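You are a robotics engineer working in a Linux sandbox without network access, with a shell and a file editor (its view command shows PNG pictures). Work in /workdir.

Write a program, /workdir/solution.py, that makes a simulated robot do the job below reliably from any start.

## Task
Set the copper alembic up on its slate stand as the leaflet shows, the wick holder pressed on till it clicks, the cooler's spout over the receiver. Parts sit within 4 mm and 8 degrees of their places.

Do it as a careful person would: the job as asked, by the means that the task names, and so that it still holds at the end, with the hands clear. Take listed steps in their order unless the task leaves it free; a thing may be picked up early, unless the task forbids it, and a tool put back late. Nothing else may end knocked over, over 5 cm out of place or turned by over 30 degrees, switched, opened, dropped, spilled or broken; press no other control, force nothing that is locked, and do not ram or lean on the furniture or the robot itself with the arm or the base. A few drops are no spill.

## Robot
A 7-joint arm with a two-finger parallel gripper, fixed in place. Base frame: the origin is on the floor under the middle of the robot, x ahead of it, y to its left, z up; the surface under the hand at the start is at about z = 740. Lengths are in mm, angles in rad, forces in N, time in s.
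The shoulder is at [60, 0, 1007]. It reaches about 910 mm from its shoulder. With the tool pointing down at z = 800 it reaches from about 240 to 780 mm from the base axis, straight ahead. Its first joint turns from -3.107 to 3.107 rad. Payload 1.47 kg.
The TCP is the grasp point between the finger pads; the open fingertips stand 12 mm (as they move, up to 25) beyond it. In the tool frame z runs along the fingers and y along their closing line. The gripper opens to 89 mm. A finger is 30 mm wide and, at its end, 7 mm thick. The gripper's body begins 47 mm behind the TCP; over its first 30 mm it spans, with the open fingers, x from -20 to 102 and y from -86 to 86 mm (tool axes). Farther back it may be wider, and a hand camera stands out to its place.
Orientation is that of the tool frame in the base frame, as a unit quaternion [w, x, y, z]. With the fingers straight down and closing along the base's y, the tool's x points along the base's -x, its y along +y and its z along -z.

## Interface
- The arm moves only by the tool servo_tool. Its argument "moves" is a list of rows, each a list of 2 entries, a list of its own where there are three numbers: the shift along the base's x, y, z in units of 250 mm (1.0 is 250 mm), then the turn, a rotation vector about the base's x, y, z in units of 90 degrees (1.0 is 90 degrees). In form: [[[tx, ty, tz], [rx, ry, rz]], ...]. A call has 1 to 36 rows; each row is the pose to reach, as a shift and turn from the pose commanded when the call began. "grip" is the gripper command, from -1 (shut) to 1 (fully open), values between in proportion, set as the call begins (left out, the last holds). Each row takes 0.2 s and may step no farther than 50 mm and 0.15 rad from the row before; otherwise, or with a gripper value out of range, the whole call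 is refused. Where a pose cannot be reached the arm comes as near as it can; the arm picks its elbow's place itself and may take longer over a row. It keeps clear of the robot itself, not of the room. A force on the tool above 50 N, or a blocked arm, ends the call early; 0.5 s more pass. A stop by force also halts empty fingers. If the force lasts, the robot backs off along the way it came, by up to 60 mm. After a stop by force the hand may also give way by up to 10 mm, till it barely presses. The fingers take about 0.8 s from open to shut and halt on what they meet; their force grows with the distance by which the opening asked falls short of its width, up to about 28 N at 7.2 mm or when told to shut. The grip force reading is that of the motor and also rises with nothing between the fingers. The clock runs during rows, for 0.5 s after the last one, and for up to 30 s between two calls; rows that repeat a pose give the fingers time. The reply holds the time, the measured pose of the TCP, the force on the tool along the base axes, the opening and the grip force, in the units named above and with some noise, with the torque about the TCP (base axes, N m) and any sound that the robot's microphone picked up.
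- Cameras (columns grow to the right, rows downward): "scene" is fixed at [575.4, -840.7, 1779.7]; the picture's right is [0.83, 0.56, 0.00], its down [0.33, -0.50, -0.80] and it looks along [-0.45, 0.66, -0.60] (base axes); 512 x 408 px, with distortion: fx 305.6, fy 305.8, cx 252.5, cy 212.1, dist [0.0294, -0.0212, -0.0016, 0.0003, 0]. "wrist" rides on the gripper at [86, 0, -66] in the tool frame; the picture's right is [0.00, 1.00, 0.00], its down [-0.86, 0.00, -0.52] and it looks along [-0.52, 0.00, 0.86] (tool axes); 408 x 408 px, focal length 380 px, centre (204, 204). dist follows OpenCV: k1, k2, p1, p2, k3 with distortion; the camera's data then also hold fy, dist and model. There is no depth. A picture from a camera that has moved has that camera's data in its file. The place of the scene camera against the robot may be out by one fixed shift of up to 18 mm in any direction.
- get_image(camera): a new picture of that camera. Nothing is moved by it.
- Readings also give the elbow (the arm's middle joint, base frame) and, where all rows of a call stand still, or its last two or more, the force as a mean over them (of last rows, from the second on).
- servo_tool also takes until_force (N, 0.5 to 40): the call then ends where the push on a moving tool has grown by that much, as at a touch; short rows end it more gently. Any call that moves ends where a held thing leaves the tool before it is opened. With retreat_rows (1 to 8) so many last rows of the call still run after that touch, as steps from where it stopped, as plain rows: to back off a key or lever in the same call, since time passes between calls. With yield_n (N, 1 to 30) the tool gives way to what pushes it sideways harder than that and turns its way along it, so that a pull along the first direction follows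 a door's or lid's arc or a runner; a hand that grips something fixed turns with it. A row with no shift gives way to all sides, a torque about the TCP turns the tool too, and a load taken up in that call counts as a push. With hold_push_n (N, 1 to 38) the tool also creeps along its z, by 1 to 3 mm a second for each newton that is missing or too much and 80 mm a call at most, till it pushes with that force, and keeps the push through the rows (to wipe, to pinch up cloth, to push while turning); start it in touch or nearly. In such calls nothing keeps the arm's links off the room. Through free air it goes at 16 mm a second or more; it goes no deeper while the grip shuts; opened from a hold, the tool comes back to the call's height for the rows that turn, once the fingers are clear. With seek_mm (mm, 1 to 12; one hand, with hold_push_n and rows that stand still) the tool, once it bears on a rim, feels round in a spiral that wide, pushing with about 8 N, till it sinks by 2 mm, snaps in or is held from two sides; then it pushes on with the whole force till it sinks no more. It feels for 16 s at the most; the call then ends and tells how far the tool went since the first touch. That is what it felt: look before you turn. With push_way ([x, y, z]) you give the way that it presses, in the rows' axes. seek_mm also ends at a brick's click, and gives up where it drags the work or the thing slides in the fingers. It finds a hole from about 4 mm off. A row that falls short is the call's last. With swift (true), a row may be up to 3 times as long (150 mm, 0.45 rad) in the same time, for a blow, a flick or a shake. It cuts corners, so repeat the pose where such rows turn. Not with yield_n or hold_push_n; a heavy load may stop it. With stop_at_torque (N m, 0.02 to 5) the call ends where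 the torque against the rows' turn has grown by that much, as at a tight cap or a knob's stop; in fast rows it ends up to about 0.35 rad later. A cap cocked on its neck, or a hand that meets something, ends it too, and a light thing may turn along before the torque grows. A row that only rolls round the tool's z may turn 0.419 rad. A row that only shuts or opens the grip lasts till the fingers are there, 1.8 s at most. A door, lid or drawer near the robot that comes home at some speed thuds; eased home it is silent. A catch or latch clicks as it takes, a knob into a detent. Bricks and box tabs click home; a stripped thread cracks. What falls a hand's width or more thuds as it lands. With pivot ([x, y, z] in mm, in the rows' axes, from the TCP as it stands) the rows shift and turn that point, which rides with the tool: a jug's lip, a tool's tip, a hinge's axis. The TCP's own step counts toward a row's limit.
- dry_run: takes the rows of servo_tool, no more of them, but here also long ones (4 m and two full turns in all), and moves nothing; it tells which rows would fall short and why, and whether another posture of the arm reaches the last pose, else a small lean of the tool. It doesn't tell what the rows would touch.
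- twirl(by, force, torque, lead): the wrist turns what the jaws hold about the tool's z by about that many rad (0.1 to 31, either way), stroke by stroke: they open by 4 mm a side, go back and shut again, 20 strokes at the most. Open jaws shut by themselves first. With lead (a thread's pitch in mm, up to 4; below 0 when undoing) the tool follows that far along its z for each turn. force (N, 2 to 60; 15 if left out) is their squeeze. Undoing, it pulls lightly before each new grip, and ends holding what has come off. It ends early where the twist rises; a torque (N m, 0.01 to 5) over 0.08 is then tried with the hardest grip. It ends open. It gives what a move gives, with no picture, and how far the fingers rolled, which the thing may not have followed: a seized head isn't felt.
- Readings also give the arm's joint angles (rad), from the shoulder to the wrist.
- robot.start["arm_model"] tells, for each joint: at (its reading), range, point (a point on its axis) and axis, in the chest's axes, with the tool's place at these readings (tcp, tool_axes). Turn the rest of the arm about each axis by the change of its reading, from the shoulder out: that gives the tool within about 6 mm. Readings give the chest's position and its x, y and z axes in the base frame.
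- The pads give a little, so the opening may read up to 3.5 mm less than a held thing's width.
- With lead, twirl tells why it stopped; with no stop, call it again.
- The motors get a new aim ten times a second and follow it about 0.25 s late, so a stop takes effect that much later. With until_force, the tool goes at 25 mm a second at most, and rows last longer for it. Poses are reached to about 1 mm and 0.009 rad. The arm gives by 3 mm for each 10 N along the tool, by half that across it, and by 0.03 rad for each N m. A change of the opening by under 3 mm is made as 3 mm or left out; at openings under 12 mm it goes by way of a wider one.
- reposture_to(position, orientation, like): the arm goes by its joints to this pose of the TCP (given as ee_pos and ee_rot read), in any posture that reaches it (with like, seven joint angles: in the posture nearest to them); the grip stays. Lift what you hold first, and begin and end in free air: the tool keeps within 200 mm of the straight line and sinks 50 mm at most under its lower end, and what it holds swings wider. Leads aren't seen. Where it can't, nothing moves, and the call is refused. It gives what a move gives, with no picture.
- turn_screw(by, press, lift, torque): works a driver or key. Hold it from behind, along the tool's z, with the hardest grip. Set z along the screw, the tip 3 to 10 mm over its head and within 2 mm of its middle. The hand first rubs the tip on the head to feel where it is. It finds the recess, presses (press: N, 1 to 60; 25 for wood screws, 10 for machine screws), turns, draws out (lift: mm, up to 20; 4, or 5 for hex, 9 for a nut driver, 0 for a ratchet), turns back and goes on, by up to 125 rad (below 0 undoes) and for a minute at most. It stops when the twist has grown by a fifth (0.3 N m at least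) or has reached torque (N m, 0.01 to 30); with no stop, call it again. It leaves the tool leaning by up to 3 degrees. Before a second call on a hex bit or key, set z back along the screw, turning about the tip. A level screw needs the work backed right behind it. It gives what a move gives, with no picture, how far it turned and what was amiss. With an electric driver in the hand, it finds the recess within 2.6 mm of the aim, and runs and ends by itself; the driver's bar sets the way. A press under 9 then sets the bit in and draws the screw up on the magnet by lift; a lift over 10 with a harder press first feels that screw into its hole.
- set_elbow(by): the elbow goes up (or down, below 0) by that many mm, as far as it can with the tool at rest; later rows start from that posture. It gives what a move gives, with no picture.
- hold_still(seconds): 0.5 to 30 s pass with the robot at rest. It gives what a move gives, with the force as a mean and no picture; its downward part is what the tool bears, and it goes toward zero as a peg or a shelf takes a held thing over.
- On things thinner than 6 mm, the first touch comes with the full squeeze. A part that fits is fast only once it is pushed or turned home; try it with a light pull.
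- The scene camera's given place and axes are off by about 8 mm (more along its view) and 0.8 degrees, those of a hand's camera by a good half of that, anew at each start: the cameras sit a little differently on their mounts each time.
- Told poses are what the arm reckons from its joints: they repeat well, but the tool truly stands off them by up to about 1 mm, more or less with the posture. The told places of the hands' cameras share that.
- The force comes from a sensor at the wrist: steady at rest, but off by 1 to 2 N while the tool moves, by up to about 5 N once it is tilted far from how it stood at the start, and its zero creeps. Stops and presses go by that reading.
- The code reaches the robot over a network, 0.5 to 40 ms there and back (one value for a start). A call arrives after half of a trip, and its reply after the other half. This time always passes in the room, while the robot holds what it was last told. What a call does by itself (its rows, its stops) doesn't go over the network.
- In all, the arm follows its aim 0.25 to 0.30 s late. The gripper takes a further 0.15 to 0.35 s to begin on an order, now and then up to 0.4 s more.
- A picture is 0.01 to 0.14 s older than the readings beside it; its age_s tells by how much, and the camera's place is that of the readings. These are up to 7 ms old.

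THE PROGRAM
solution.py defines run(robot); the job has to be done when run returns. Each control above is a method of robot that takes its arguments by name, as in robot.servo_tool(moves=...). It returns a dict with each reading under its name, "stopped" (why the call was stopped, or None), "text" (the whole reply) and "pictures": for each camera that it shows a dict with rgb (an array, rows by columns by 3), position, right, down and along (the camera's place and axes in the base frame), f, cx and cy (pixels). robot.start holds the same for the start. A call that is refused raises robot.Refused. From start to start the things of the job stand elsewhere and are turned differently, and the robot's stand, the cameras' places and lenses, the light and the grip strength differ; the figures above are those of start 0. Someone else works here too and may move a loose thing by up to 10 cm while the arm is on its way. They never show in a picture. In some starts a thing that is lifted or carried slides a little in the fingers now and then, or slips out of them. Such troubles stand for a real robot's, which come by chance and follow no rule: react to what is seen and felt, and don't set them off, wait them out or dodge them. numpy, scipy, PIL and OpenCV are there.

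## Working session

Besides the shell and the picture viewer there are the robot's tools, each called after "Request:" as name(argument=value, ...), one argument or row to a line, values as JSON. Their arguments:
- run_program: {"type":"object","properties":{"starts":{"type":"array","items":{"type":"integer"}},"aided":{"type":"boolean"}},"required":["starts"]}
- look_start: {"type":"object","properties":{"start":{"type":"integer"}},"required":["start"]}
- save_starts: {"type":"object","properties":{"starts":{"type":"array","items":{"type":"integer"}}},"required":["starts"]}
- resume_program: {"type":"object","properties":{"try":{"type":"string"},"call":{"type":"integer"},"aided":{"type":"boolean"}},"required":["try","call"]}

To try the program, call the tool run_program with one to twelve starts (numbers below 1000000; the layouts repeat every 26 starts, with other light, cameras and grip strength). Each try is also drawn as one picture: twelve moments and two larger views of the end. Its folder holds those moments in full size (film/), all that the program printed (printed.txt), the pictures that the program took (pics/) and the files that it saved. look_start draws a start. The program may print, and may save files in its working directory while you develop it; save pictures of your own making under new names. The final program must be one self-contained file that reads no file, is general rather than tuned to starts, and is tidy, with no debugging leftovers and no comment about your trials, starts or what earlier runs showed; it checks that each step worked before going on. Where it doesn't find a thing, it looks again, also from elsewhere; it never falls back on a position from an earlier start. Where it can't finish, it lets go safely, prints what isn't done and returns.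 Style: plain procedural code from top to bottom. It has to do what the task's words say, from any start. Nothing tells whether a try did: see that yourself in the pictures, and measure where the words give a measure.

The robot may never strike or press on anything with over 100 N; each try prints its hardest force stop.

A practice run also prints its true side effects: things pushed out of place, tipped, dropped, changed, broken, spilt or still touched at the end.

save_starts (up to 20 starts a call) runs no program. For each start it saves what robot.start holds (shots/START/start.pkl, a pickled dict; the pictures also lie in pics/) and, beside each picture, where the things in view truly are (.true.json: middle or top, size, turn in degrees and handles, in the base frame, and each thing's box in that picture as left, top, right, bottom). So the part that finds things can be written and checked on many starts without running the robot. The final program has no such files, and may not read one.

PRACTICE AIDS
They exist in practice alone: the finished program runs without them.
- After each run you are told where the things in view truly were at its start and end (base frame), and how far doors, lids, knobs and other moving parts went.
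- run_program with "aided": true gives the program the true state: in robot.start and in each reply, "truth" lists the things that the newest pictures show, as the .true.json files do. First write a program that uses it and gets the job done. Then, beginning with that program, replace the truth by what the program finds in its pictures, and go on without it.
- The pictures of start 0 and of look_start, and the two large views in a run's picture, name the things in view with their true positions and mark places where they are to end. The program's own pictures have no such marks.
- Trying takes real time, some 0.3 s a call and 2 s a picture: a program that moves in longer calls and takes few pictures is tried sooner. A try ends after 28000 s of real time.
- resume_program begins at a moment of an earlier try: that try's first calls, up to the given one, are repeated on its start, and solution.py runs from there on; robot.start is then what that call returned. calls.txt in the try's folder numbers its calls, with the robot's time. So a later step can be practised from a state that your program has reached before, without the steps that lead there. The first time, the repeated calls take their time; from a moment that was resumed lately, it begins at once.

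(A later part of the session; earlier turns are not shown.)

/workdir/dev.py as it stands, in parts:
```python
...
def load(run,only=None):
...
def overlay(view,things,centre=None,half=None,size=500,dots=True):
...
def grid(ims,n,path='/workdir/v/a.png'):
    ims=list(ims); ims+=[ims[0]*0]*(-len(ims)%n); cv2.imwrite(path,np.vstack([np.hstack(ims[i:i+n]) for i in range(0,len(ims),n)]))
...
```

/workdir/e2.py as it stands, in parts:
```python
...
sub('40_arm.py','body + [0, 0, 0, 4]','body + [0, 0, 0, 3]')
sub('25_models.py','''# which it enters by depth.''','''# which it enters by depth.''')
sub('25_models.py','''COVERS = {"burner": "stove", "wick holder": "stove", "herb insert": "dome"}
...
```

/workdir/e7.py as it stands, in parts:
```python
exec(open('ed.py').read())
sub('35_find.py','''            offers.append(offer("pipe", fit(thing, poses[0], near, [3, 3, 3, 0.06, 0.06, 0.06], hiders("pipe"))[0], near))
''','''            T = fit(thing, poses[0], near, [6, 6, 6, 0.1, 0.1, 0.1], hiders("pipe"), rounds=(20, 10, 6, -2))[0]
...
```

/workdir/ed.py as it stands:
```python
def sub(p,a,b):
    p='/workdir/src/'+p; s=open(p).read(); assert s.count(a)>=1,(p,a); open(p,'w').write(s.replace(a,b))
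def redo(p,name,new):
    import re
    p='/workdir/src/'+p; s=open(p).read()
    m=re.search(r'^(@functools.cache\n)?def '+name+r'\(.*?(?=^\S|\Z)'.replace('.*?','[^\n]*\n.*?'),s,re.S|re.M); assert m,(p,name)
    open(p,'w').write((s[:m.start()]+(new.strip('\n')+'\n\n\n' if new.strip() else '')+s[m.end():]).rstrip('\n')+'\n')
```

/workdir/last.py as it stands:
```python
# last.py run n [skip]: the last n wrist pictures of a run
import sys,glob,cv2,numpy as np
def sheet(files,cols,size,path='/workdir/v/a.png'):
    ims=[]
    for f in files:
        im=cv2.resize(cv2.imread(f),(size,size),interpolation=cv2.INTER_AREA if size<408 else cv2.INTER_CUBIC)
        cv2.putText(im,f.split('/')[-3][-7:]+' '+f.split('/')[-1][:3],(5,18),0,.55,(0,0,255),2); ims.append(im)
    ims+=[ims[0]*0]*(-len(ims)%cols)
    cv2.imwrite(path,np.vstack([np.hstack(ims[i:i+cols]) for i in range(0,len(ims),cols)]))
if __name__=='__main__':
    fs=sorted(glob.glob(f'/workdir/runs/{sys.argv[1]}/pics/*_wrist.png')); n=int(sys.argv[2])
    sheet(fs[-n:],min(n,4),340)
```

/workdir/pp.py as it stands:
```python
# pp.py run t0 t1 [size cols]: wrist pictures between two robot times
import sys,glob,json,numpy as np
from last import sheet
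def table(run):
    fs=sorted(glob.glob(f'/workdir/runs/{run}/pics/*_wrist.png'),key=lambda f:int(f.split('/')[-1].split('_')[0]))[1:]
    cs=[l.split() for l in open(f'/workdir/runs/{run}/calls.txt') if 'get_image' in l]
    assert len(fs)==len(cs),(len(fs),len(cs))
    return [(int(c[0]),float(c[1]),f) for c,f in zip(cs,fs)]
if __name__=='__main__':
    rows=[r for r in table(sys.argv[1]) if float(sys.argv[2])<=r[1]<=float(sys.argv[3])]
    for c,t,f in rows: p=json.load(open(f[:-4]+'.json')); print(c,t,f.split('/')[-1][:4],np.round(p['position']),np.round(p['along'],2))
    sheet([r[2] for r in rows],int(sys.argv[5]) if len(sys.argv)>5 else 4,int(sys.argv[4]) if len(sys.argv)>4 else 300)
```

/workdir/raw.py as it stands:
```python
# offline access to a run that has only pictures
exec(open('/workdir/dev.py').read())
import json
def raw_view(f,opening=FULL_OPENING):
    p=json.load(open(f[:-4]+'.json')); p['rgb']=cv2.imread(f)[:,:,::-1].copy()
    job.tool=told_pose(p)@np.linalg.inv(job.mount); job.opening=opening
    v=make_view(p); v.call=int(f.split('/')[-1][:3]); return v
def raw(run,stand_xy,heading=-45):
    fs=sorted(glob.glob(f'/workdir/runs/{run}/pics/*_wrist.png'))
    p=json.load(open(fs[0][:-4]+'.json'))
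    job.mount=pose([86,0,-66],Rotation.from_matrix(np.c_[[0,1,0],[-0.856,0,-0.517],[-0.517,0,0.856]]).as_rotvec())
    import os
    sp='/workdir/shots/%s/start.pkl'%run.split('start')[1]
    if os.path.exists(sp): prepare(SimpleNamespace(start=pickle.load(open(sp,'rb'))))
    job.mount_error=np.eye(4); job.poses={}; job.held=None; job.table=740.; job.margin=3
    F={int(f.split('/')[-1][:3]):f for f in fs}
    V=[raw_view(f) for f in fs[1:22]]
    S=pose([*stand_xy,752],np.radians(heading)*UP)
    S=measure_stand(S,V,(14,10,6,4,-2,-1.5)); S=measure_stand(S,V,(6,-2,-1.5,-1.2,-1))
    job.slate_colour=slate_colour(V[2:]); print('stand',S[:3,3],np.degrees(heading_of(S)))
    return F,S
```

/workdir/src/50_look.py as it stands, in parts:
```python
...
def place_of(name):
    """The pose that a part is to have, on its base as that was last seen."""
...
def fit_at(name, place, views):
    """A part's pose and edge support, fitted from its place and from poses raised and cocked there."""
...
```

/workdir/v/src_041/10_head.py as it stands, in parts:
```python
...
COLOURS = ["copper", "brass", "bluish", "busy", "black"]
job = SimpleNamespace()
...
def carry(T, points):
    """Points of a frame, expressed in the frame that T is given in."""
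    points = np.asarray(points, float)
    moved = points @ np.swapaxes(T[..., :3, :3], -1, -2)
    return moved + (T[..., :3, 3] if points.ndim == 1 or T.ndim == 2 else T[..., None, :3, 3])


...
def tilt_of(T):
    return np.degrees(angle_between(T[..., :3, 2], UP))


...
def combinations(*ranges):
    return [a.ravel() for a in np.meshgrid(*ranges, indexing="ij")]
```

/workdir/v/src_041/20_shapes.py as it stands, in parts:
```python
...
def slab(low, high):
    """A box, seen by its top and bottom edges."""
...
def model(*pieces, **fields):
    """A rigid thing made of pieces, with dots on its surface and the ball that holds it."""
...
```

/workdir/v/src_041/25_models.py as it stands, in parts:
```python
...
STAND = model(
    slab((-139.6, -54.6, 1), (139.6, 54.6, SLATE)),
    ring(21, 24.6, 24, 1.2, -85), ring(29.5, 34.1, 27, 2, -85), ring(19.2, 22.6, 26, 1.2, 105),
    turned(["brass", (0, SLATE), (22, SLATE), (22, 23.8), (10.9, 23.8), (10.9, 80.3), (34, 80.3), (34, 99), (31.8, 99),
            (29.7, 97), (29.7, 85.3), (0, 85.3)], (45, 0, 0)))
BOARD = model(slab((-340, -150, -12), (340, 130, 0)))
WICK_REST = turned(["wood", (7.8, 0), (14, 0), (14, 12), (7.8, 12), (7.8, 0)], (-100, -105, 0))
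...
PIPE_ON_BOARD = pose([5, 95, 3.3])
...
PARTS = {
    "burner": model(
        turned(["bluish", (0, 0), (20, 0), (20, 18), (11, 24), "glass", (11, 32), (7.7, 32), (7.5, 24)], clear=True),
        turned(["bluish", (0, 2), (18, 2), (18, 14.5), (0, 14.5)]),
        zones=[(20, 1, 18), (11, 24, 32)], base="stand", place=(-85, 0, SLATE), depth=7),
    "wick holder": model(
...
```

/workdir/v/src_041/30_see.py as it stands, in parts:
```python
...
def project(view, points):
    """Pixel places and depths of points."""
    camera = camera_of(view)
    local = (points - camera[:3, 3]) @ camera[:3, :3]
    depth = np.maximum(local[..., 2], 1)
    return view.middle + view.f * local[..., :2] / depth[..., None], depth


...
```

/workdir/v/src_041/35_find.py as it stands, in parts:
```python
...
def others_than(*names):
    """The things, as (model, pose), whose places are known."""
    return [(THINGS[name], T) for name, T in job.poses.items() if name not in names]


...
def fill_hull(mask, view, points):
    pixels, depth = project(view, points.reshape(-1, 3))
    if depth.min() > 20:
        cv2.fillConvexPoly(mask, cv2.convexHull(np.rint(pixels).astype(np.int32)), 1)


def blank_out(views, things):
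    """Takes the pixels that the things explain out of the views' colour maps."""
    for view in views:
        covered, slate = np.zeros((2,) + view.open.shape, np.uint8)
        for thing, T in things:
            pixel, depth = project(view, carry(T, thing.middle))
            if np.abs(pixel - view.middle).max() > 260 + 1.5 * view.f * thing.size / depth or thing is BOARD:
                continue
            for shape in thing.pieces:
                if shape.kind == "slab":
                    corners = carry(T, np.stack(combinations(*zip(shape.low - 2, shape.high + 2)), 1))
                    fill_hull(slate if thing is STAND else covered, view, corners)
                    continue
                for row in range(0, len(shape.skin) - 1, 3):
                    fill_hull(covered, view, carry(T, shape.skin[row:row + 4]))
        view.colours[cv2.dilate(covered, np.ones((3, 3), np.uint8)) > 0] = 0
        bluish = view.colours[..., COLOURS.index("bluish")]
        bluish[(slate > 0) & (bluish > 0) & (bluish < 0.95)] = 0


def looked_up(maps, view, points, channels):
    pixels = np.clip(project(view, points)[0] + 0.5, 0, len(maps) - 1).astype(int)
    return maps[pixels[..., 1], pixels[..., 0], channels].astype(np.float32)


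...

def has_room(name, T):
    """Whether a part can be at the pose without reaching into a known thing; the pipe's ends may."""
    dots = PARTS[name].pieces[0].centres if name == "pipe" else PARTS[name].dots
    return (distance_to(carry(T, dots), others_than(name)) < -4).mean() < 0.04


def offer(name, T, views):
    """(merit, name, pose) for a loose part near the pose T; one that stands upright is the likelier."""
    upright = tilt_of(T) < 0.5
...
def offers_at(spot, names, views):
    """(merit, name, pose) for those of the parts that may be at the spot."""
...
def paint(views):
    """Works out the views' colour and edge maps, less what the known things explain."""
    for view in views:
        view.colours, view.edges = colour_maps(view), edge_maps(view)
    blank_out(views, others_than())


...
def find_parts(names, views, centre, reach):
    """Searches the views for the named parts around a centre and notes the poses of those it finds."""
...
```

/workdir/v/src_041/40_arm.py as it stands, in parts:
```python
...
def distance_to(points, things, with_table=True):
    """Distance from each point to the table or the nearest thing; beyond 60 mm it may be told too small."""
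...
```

View /workdir/v/a.png

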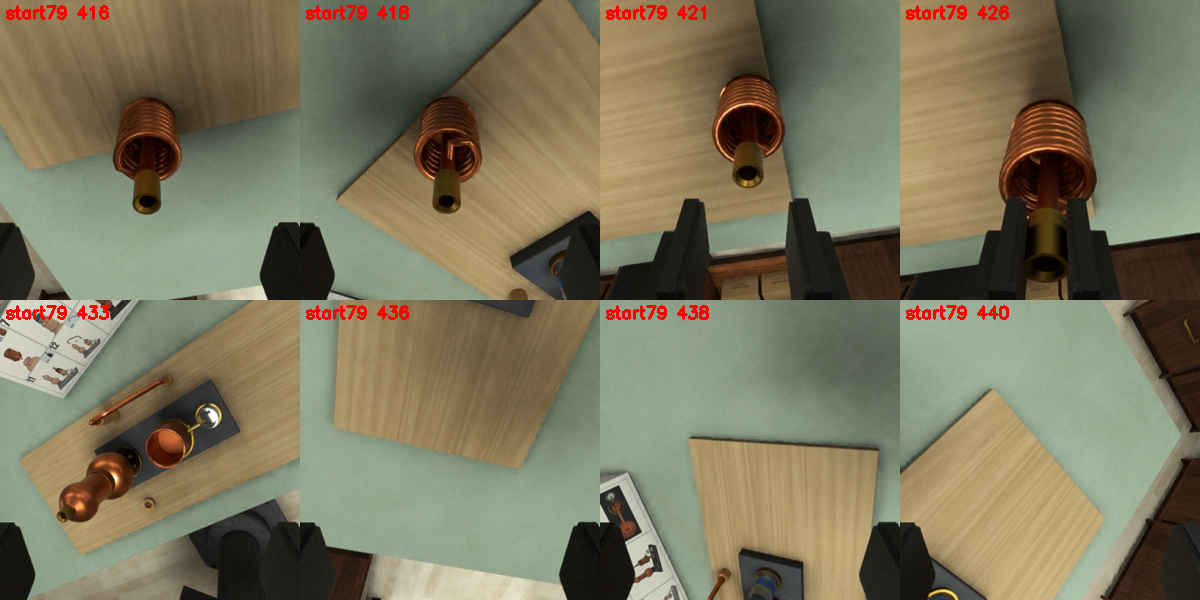

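```bash
cd /workdir; awk '$1>=44 && $1<=80 {printf "%s:%s:%s ", $1,$2,$4} END{print ""}' runs/041_start67/calls.txt; python3 pp.py 041_start67 90 160 255 5
```

```text
44:64.2:get_image 45:67.7:reposture_to 46:67.7:get_image 47:84.6:reposture_to 48:84.6:get_image 49:87.8:reposture_to 50:87.8:get_image 51:90.5:reposture_to 52:91.8:servo_tool 53:91.8:get_image 54:93.2:servo_tool 55:95.5:servo_tool 56:96.8:servo_tool 57:99.0:servo_tool 58:99.0:get_image 59:101.2:reposture_to 60:102.8:reposture_to 61:104.5:servo_tool 62:104.5:get_image 63:108.1:reposture_to 64:108.1:get_image 65:110.4:reposture_to 66:110.4:get_image 67:112.4:reposture_to 68:112.4:get_image 69:117.5:reposture_to 70:117.5:get_image 71:119.2:reposture_to 72:119.2:get_image 73:121.3:reposture_to 74:121.3:get_image 75:124.7:reposture_to 76:124.7:get_image 77:127.5:reposture_to 78:127.5:get_image 79:129.7:reposture_to 80:129.7:get_image 
53 91.8 065_ [442. 304. 922.] [-0.44 -0.27 -0.86]
58 99.0 071_ [442. 304. 912.] [-0.44 -0.27 -0.86]
62 104.5 076_ [ 351.  530. 1300.] [ 0.18 -0.31 -0.93]
64 108.1 079_ [ 191.  371. 1275.] [ 0.31  0.18 -0.93]
66 110.4 081_ [ 263.  284. 1274.] [ 0.31  0.18 -0.93]
68 112.4 083_ [ 470.  161. 1107.] [ 0.53  0.   -0.85]
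70 117.5 086_ [ 786.  -23. 1108.] [-0.27  0.46 -0.85]
72 119.2 088_ [ 679.  372. 1107.] [ 0.   -0.53 -0.85]
74 121.3 090_ [ 419.  497. 1108.] [ 0.27 -0.46 -0.85]
76 124.7 093_ [ 707.  210. 1106.] [-0.46  0.27 -0.85]
78 127.5 095_ [ 420.  133. 1106.] [ 0.27  0.46 -0.85]
80 129.7 097_ [ 371.  260. 1108.] [ 0.    0.53 -0.85]
82 135.6 100_ [ 188.  576. 1107.] [ 0.46 -0.26 -0.85]
84 139.0 102_ [ 580.  470. 1107.] [-0.53  0.   -0.85]
86 141.7 104_ [ 396.  521. 1107.] [-0.46  0.26 -0.85]
88 146.3 107_ [   3.  625. 1107.] [ 0.53  0.   -0.85]
90 149.3 109_ [ 108.  444. 1106.] [ 0.26  0.46 -0.85]
92 151.5 111_ [ 323.  376. 1257.] [ 0.46  0.26 -0.85]
95 155.4 115_ [ 258.  346. 1035.] [ 0.46  0.26 -0.85]
97 158.5 117_ [ 395.  530. 1060.] [ 0.   -0.36 -0.93]
```

View /workdir/v/a.png

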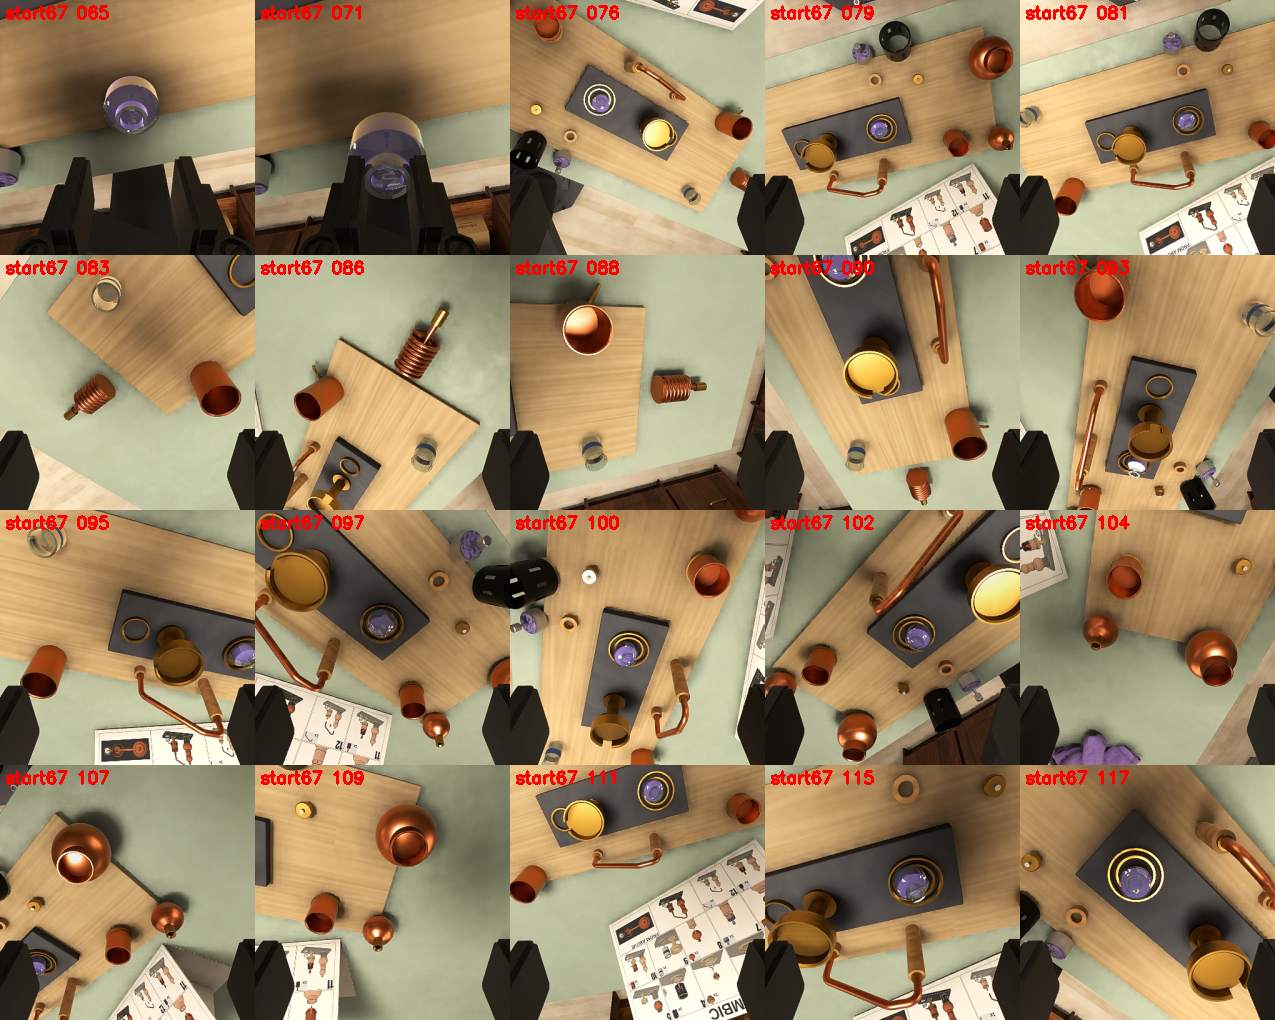

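```bash
cd /workdir; python3 - <<'P'
from pp import *
rows=table('041_start67'); B=np.array([378,442,786]); keep=[]
for c,t,f in rows:
    p=json.load(open(f[:-4]+'.json')); d=B-np.array(p['position']); r=np.linalg.norm(d); a=np.degrees(np.arccos(d@p['along']/r))
    if 150<t<1050 and r<330 and a<9: print(c,t,f.split('/')[-1][:4],round(r),round(a)); keep.append(f)
P
```

```text
95 155.4 115_ 293 5
97 158.5 117_ 288 5
99 161.7 119_ 307 4
107 187.2 129_ 180 2
109 191.3 131_ 178 1
117 205.9 140_ 180 2
119 209.2 142_ 179 2
127 223.9 151_ 181 2
129 227.2 154_ 180 2
170 289.4 199_ 292 5
172 292.6 201_ 288 5
174 295.9 203_ 307 4
182 321.5 213_ 182 2
184 325.7 215_ 181 2
231 406.2 266_ 180 3
233 409.5 268_ 183 1
241 422.8 277_ 178 2
243 426.1 279_ 181 1
251 439.2 287_ 178 2
253 442.5 289_ 180 1
293 503.7 332_ 302 4
295 506.8 334_ 295 5
297 510.0 336_ 281 4
305 537.9 345_ 182 1
307 541.1 347_ 179 2
315 555.9 355_ 182 1
317 559.2 357_ 180 2
357 620.5 399_ 303 5
359 623.6 401_ 295 5
361 626.8 403_ 281 4
369 653.4 412_ 182 1
371 656.7 414_ 180 2
412 718.6 457_ 292 5
414 721.8 459_ 288 5
416 725.1 461_ 307 4
424 754.6 470_ 184 2
426 758.0 472_ 182 3
524 910.6 573_ 304 5
526 913.8 575_ 297 5
528 917.0 577_ 282 4
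536 947.7 586_ 184 2
538 951.0 588_ 183 2
540 953.2 590_ 179 2
542 956.2 592_ 182 1
544 961.7 594_ 181 1
547 968.3 597_ 180 3
552 975.7 602_ 170 3
554 977.6 604_ 169 4
564 990.9 614_ 184 2
566 993.9 616_ 183 3
585 1020.2 636_ 161 5<stdin>:4: RuntimeWarning: invalid value encountered in arccos
```

Request:
save_starts(
  starts=[67,74],
)

```text
shots/67: start.pkl, pics/000_scene.true.json, pics/000_wrist.true.json
shots/74: start.pkl, pics/000_scene.true.json, pics/000_wrist.true.json
```

```bash
cd /workdir; cat > t23.py <<'P'
exec(open('/workdir/raw.py').read())
from pp import table
run='041_start67'; F,S=raw(run,(438,382)); R={c:f for c,t,f in table(run)}
ims=[]
for pair in [(107,109),(117,119),(127,129),(182,184),(231,233),(305,307),(424,426),(536,538),(540,542,544),(564,566)]:
    V=[raw_view(R[c]) for c in pair]; P=place_of('burner'); T,s=fit_at('burner',P,V); paint(V)
    print(pair,'support %.2f'%s,carry(np.linalg.inv(P),T[:3,3]),'tilt %.1f'%tilt_of(T),'offer %.2f'%offer('burner',T,V)[0], [(round(o[0],2),round(float(tilt_of(o[2])))) for o in offers_at(carry(T,PARTS['burner'].middle),['burner'],V)])
    if pair[0] in (107,231,536,564): ims+=[overlay(v,[(PARTS['burner'],T)],carry(P,[0,0,15]),42,320) for v in V[:2]]
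grid(ims,4)
P
OMP_NUM_THREADS=1 timeout 570 python3 t23.py
```

```text
stand [437.49 382.25 752.68] -44.979077013661914
(107, 109) support 0.28 [ 5.07 -2.52  6.85] tilt 6.1 offer 0.73 [(np.float64(0.57), 0), (np.float64(0.73), 17), (np.float64(0.53), 30), (np.float64(0.49), 53)]
(117, 119) support 0.29 [ 5.49 -3.46  4.77] tilt 6.2 offer 0.64 [(np.float64(0.71), 16), (np.float64(0.58), 0), (np.float64(0.53), 33), (np.float64(0.52), 15)]
(127, 129) support 0.28 [ 5.29 -2.6   7.4 ] tilt 5.1 offer 0.65 [(np.float64(0.57), 0), (np.float64(0.73), 17), (np.float64(0.54), 30), (np.float64(0.52), 51)]
(182, 184) support 0.28 [ 5.09 -2.03  5.18] tilt 5.4 offer 0.64 [(np.float64(0.77), 17), (np.float64(0.6), 0), (np.float64(0.61), 31), (np.float64(0.54), 139)]
(231, 233) support 0.30 [ 1.97 -3.24  6.67] tilt 2.6 offer 0.65 [(np.float64(0.59), 0), (np.float64(0.73), 17), (np.float64(0.53), 136), (np.float64(0.51), 105)]
(305, 307) support 0.29 [ 3.58 -6.36  4.74] tilt 12.2 offer 0.62 [(np.float64(0.58), 0), (np.float64(0.51), 27), (np.float64(0.52), 37), (np.float64(0.48), 36)]
(424, 426) support 0.30 [ 6.29 -3.56  3.91] tilt 7.3 offer 0.66 [(np.float64(0.6), 0), (np.float64(0.64), 23), (np.float64(0.51), 135), (np.float64(0.54), 137)]
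(536, 538) support 0.30 [ 5.6  -3.57  9.13] tilt 7.6 offer 0.65 [(np.float64(0.6), 0), (np.float64(0.67), 16), (np.float64(0.5), 125), (np.float64(0.65), 11)]
(540, 542, 544) support 0.31 [ 5.94 -3.16  6.31] tilt 7.6 offer 0.70 [(np.float64(0.69), 17), (np.float64(0.62), 0), (np.float64(0.71), 14), (np.float64(0.48), 37)]
(564, 566) support 0.35 [-0.19 -0.32  0.72] tilt 0.1 offer 0.75 [(np.float64(0.75), 0)]
```

View /workdir/v/a.png

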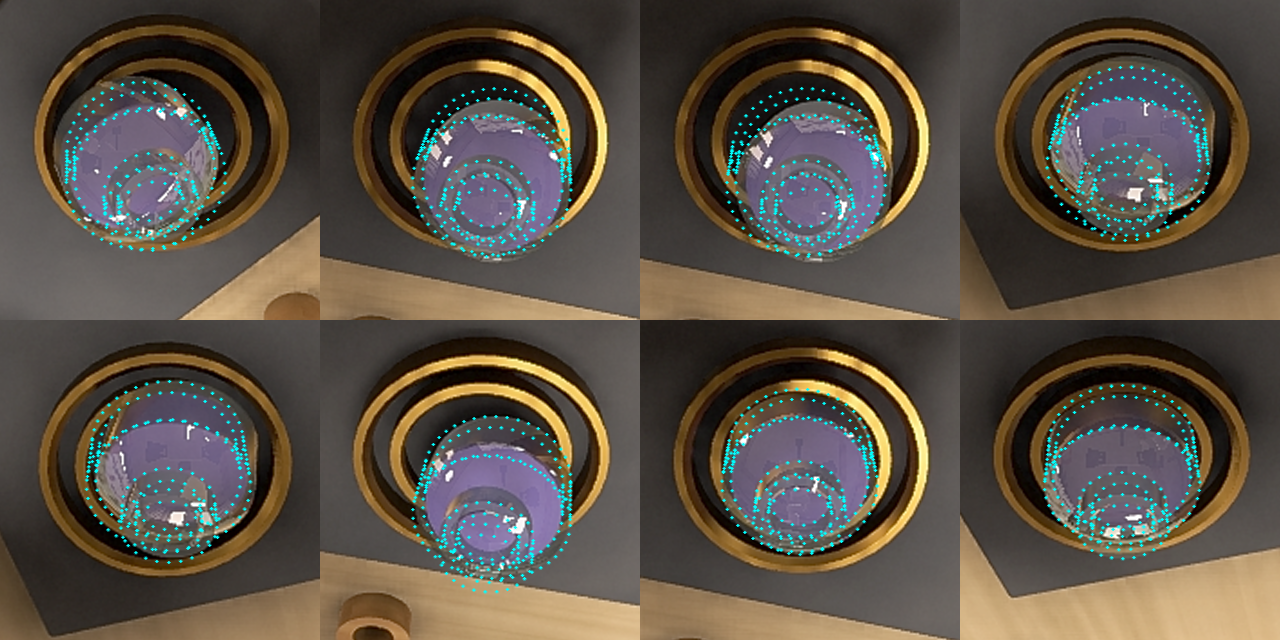

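```bash
cd /workdir; python3 - <<'P'
exec(open('ed.py').read())
redo('35_find.py','blank_out','''
def blank_out(views, things):
    """Takes the pixels that the things explain out of the views' colour maps. The slate is faintly bluish itself;
    what is strongly so, on it or in its rings, is a part."""
    for view in views:
        covered, rings, slate = np.zeros((3,) + view.open.shape, np.uint8)
        for thing, T in things:
            pixel, depth = project(view, carry(T, thing.middle))
            if np.abs(pixel - view.middle).max() > 260 + 1.5 * view.f * thing.size / depth or thing is BOARD:
                continue
            for shape in thing.pieces:
                if shape.kind == "slab":
                    corners = carry(T, np.stack(combinations(*zip(shape.low - 2, shape.high + 2)), 1))
                    fill_hull(slate if thing is STAND else covered, view, corners)
                    continue
                for row in range(0, len(shape.skin) - 1, 3):
                    fill_hull(rings if thing is STAND else covered, view, carry(T, shape.skin[row:row + 4]))
        covered, rings = (cv2.dilate(mask, np.ones((3, 3), np.uint8)) > 0 for mask in (covered, rings))
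        bluish = view.colours[..., COLOURS.index("bluish")]
        strongly = (bluish >= 0.95) & ~covered
        view.colours[covered | rings] = 0
        bluish[(slate > 0) & (bluish > 0)] = 0
        bluish[strongly] = 1
''')
P
cat > t23.py <<'P'
exec(open('/workdir/raw.py').read())
from pp import table
run='041_start67'; F,S=raw(run,(438,382)); R={c:f for c,t,f in table(run)}
ims=[]
for pair in [(107,109),(117,119),(127,129),(182,184),(231,233),(305,307),(424,426),(536,538),(540,542,544),(564,566)]:
    V=[raw_view(R[c]) for c in pair]; P=place_of('burner'); T,s=fit_at('burner',P,V); paint(V)
    O=offers_at(carry(T,PARTS['burner'].middle),['burner'],V)
    print(pair,'support %.2f'%s,carry(np.linalg.inv(P),T[:3,3]),'tilt %.1f'%tilt_of(T),'offer %.2f'%offer('burner',T,V)[0], [('%.2f'%o[0],round(float(tilt_of(o[2]))),bool(has_room('burner',o[2])),'%.2f'%(distance_to(carry(o[2],PARTS['burner'].dots),others_than('burner'))<-4).mean()) for o in O])
    T=max(O,key=lambda o:o[0])[2]
    if pair[0] in (107,231,536,564): ims+=[overlay(v,[(PARTS['burner'],T)],carry(P,[0,0,15]),42,320) for v in V[:2]]
grid(ims,4)
V=[raw_view(R[c]) for c in range(68,92,2)]
find_parts(list(PARTS),V,S[:3,3],700)
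for k,T in job.poses.items(): print(k,T[:3,3],round(float(tilt_of(T))))
P
OMP_NUM_THREADS=1 timeout 570 python3 t23.py
```

```text
stand [437.49 382.25 752.68] -44.979077013661914
(107, 109) support 0.28 [ 5.07 -2.52  6.85] tilt 6.1 offer 0.96 [('0.80', 0, False, '0.20'), ('0.96', 17, False, '0.07'), ('0.95', 16, False, '0.08'), ('0.96', 17, False, '0.08')]
(117, 119) support 0.29 [ 5.49 -3.46  4.77] tilt 6.2 offer 0.87 [('0.93', 17, False, '0.08'), ('0.78', 0, False, '0.22'), ('0.94', 17, False, '0.08'), ('0.94', 16, False, '0.09')]
(127, 129) support 0.28 [ 5.29 -2.6   7.4 ] tilt 5.1 offer 0.86 [('0.81', 0, False, '0.21'), ('0.95', 17, False, '0.07'), ('0.95', 17, False, '0.07'), ('0.96', 16, False, '0.07')]
(182, 184) support 0.28 [ 5.09 -2.03  5.18] tilt 5.4 offer 0.85 [('0.80', 0, False, '0.22'), ('0.97', 17, False, '0.07'), ('0.96', 17, False, '0.07'), ('0.97', 17, False, '0.07')]
(231, 233) support 0.30 [ 1.97 -3.24  6.67] tilt 2.6 offer 0.88 [('0.80', 0, True, '0.00'), ('0.97', 16, False, '0.07'), ('0.75', 140, False, '0.06'), ('0.77', 135, False, '0.05')]
(305, 307) support 0.29 [ 3.58 -6.36  4.74] tilt 12.2 offer 0.84 [('0.79', 0, True, '0.00'), ('0.83', 17, False, '0.08'), ('0.75', 141, False, '0.07'), ('0.74', 129, False, '0.05')]
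(424, 426) support 0.30 [ 6.29 -3.56  3.91] tilt 7.3 offer 0.86 [('0.80', 0, False, '0.08'), ('0.97', 17, False, '0.07'), ('0.96', 17, False, '0.07'), ('0.76', 22, False, '0.05')]
(536, 538) support 0.30 [ 5.6  -3.57  9.13] tilt 7.6 offer 0.84 [('0.67', 0, True, '0.00'), ('0.86', 18, False, '0.05'), ('0.87', 17, False, '0.07'), ('0.77', 132, True, '0.04')]
(540, 542, 544) support 0.31 [ 5.94 -3.16  6.31] tilt 7.6 offer 0.90 [('0.79', 0, False, '0.21'), ('0.90', 16, False, '0.06'), ('0.77', 134, False, '0.05'), ('0.68', 138, False, '0.05')]
(564, 566) support 0.35 [-0.19 -0.32  0.72] tilt 0.1 offer 0.96 [('0.96', 0, False, '0.05'), ('0.91', 1, False, '0.05'), ('0.78', 133, False, '0.05'), ('0.80', 131, True, '0.04')]
stand [437.49 382.25 752.68] 0
board [437.54 382.   752.68] 0
posts [437.54 382.   752.68] 0
pipe [508.62 446.17 756.03] 1
dome [266.34 689.2  752.88] 0
boiler [139.26 555.27 752.06] 0
cooler [680.83 291.65 752.72] 0
column [322.13 602.   752.67] 0
coil [691.05 120.41 765.48] 93
stove [212.29 388.9  750.88] 21
herb insert [262.69 335.03 748.98] 28
receiver [540.15 131.02 752.15] 0
wick holder [245.18 457.08 753.08] 0
```

View /workdir/v/a.png

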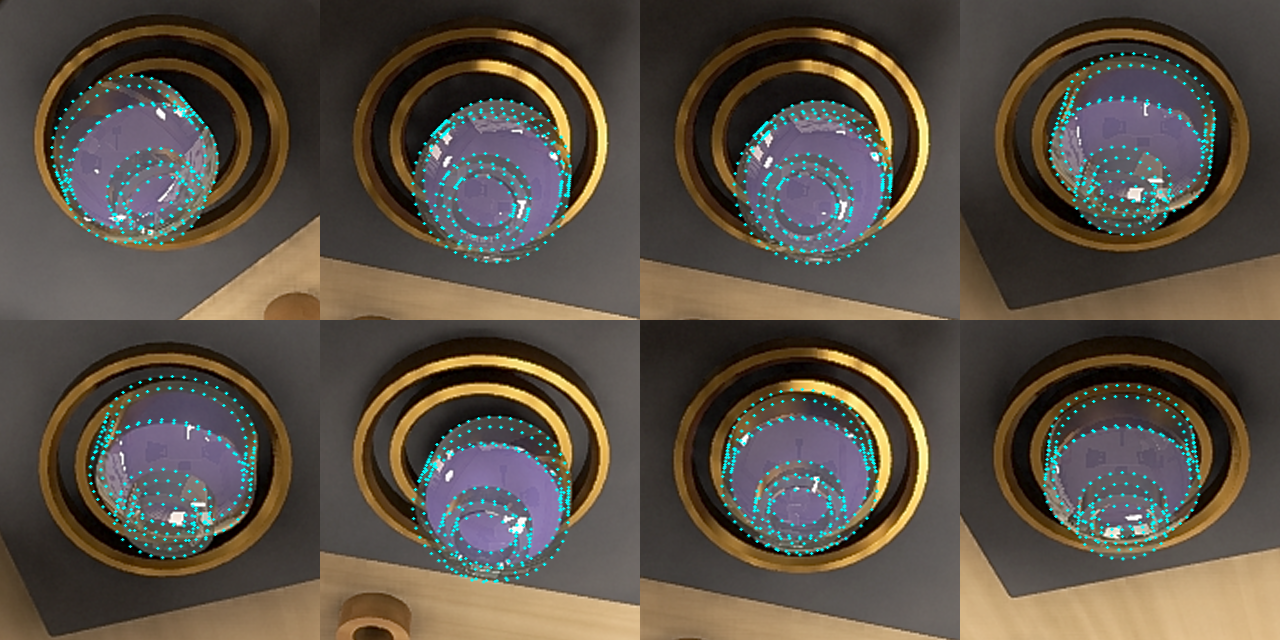

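```bash
cd /workdir; python3 - <<'P'
exec(open('ed.py').read())
redo('35_find.py','has_room','''
def has_room(name, T):
    """Whether a part can be at the pose without reaching into a known thing; the pipe's ends may, and any part
    may lie in the stand's rings."""
    dots = PARTS[name].pieces[0].centres if name == "pipe" else PARTS[name].dots
    things = [(RINGLESS_STAND, job.poses["stand"]), *others_than(name, "stand")]
    return (distance_to(carry(T, dots), things) < -4).mean() < 0.04
''')
sub('25_models.py','BOARD = model(slab((-340','RINGLESS_STAND = model(STAND.pieces[0], STAND.pieces[-1])\nBOARD = model(slab((-340')
P
OMP_NUM_THREADS=1 timeout 570 python3 t23.py | cut -c1-220 | sed -n '2,4p;11p;16,30p'; awk '$1>=440 && $1<=680 {printf "%s:%s ", $1,substr($4,1,1)} END{print ""}' runs/041_start74/calls.txt; cat runs/041_start74/printed.txt
```

```text
(107, 109) support 0.28 [ 5.07 -2.52  6.85] tilt 6.1 offer 0.96 [('0.80', 0, True, '0.20'), ('0.96', 17, True, '0.07'), ('0.95', 16, True, '0.08'), ('0.96', 17, True, '0.08')]
(117, 119) support 0.29 [ 5.49 -3.46  4.77] tilt 6.2 offer 0.87 [('0.93', 17, True, '0.08'), ('0.78', 0, True, '0.22'), ('0.94', 17, True, '0.08'), ('0.94', 16, True, '0.09')]
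(127, 129) support 0.28 [ 5.29 -2.6   7.4 ] tilt 5.1 offer 0.86 [('0.81', 0, True, '0.21'), ('0.95', 17, True, '0.07'), ('0.95', 17, True, '0.07'), ('0.96', 16, True, '0.07')]
(564, 566) support 0.35 [-0.19 -0.32  0.72] tilt 0.1 offer 0.96 [('0.96', 0, True, '0.05'), ('0.91', 1, True, '0.05'), ('0.78', 133, True, '0.05'), ('0.80', 131, True, '0.04')]
dome [266.34 689.2  752.88] 0
boiler [139.26 555.27 752.06] 0
cooler [680.83 291.65 752.72] 0
column [322.13 602.   752.67] 0
coil [691.05 120.41 765.48] 93
stove [212.29 388.9  750.88] 21
herb insert [262.69 335.03 748.98] 28
burner [377.52 432.38 776.27] 16
receiver [540.15 131.02 752.15] 0
wick holder [245.18 457.08 753.08] 0
440:r 441:g 442:r 443:g 444:r 445:g 446:r 447:g 448:r 449:s 450:g 451:s 452:s 453:s 454:s 455:g 456:r 457:r 458:r 459:g 460:s 461:s 462:s 463:s 464:s 465:s 466:s 467:r 468:s 469:g 470:r 471:g 472:r 473:r 474:g 475:r 476:g 477:r 478:r 479:r 480:g 481:r 482:g 483:r 484:r 485:s 486:g 487:r 488:r 489:s 490:g 491:r 492:r 493:g 494:r 495:r 496:r 497:g 498:r 499:g 500:r 501:g 502:r 503:r 504:r 505:s 506:g 507:r 508:s 509:g 510:r 511:r 512:g 513:r 514:g 515:r 516:g 517:r 518:g 519:r 520:r 521:s 522:g 523:r 524:s 525:g 526:r 527:r 528:g 529:r 530:r 531:g 532:r 533:g 534:r 535:g 536:r 537:r 538:s 539:g 540:r 541:s 542:g 543:r 544:r 545:g 546:r 547:r 548:r 549:g 550:r 551:g 552:r 553:g 554:r 555:r 556:s 557:g 558:r 559:r 560:s 561:g 562:r 563:r 564:g 565:r 566:r 567:r 568:g 569:r 570:g 571:r 572:g 573:r 574:r 575:s 576:g 577:r 578:s 579:g 580:r 581:r 582:g 583:r 584:r 585:r 586:g 587:r 588:g 589:r 590:g 591:r 592:r 593:r 594:s 595:g 596:r 597:s 598:g 599:r 600:r 601:g 602:r 603:g 604:r 605:g 606:r 607:g 608:r 609:g 610:r 611:g 612:r 613:g 614:r 615:g 616:r 617:g 618:r 619:r 620:r 621:g 622:r 623:r 624:r 625:g 626:r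 627:g 628:r 629:g 630:r 631:g 632:r 633:g 634:r 635:r 636:r 637:g 638:r 639:g 640:r 641:r 642:r 643:g 644:r 645:g 646:r 647:g 648:r 649:g 650:r 651:g 652:r 653:g 654:r 655:r 656:r 657:g 658:r 659:g 660:r 661:r 662:r 663:s 664:g 665:r 666:s 667:g 668:r 669:r 670:g 671:r 672:r 673:r 674:g 675:r 676:g 677:r 678:g 679:r 680:r 
Trouble: the boiler slipped out of the fingers.
Trouble: the dome slipped out of the fingers.
Trouble: the pipe can't be brought into its place.
Trouble: the pipe can't be brought into its place.
Trouble: the pipe can't be brought into its place.
The alembic is set up.
```

View /workdir/runs/041_start74/film.png

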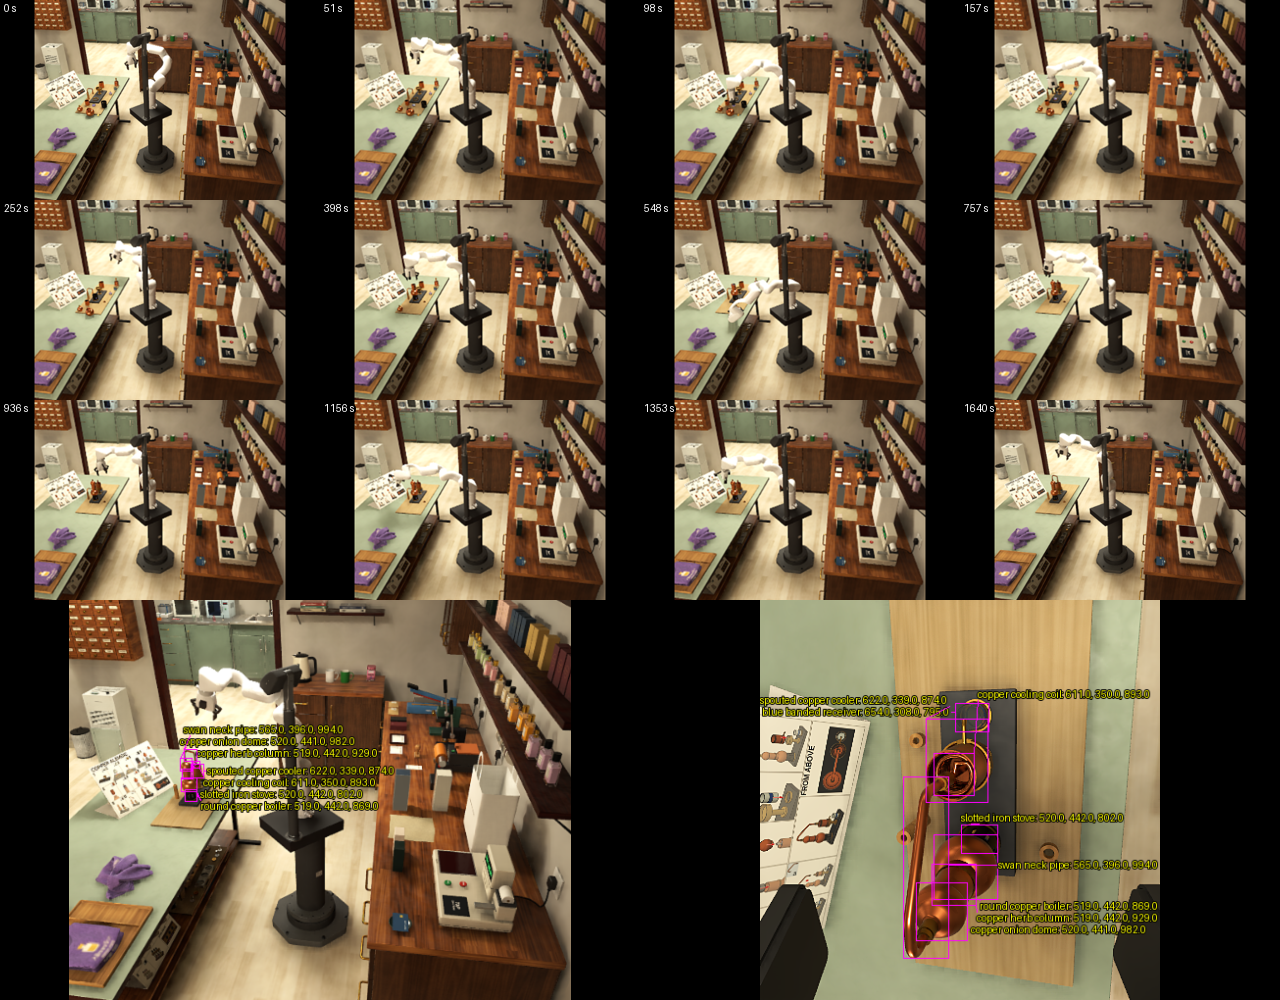

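```bash
cd /workdir; cat > t24.py <<'P'
exec(open('/workdir/raw.py').read())
from pp import table
run='041_start74'; F,S=raw(run,(580,382)); R={c:f for c,t,f in table(run)}
L=[l.split() for l in open(f'/workdir/runs/{run}/calls.txt')]
ims=[]
import json
for c in R:
    if 470<c<545 or c>1040: p=json.load(open(R[c][:-4]+'.json')); print(c,np.round(p['position']),np.round(p['along'],2),L[c-2][3])
T=job.poses['posts']@PIPE_ON_BOARD
for c in (480,482,486,490,506,522): ims.append(overlay(raw_view(R[c]),[(PARTS['pipe'],T)],size=420))
grid(ims,3)
P
OMP_NUM_THREADS=1 timeout 570 python3 t24.py
```

```text
stand [580.74 382.83 752.77] -45.09571090499704
471 [ 486.  422. 1075.] [ 0.6  -0.35 -0.72] reposture_to
474 [ 589.  289. 1005.] [ 0.31  0.18 -0.93] reposture_to
476 [ 703.  321. 1004.] [-0.36  0.   -0.93] reposture_to
480 [ 762.  383. 1024.] [-0.46  0.27 -0.85] reposture_to
482 [ 567.  591. 1084.] [ 0.26 -0.46 -0.85] reposture_to
486 [673. 363. 986.] [-0.17  0.54 -0.82] servo_tool
490 [ 564.  287. 1100.] [ 0.27  0.46 -0.85] servo_tool
493 [ 534.  649. 1056.] [ 0.35 -0.6  -0.72] reposture_to
497 [ 758.  383. 1129.] [-0.31  0.18 -0.93] reposture_to
499 [ 761.  383. 1022.] [-0.46  0.27 -0.85] reposture_to
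501 [ 567.  590. 1083.] [ 0.27 -0.46 -0.85] reposture_to
506 [667. 362. 985.] [-0.14  0.56 -0.82] servo_tool
509 [ 563.  289. 1100.] [ 0.27  0.46 -0.85] servo_tool
512 [ 534.  650. 1056.] [ 0.35 -0.6  -0.72] reposture_to
514 [ 758.  385. 1130.] [-0.31  0.18 -0.93] reposture_to
516 [ 761.  384. 1022.] [-0.46  0.27 -0.85] reposture_to
518 [ 567.  591. 1083.] [ 0.26 -0.46 -0.85] reposture_to
522 [660. 358. 980.] [-0.1   0.58 -0.81] servo_tool
525 [ 563.  290. 1097.] [ 0.26  0.46 -0.85] servo_tool
528 [ 534.  651. 1051.] [ 0.35 -0.6  -0.72] reposture_to
531 [ 757.  386. 1125.] [-0.31  0.18 -0.93] reposture_to
533 [ 762.  383. 1022.] [-0.46  0.27 -0.85] reposture_to
535 [ 567.  591. 1082.] [ 0.26 -0.46 -0.85] reposture_to
539 [661. 359. 983.] [-0.11  0.58 -0.81] servo_tool
542 [ 562.  290. 1099.] [ 0.26  0.46 -0.85] servo_tool
1044 [695. 362. 972.] [-0.18  0.54 -0.82] servo_tool
1050 [ 609.  313. 1151.] [-0.17  0.54 -0.83] reposture_to
1060 [ 611.  312. 1149.] [-0.18  0.55 -0.82] servo_tool
1070 [ 503.  286. 1200.] [ 0.26  0.46 -0.85] servo_tool
1072 [ 420.  480. 1169.] [ 0.6  -0.35 -0.72] reposture_to
1074 [ 565.  525. 1199.] [-0.   -0.53 -0.85] reposture_to
1076 [ 567.  229. 1169.] [ 0.    0.69 -0.72] reposture_to
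1078 [719. 200. 941.] [-0.35  0.61 -0.72] reposture_to
1083 [528. 309. 941.] [ 0.69 -0.   -0.72] reposture_to
1088 [ 582.  212. 1301.] [ 0.    0.36 -0.93] reposture_to
```

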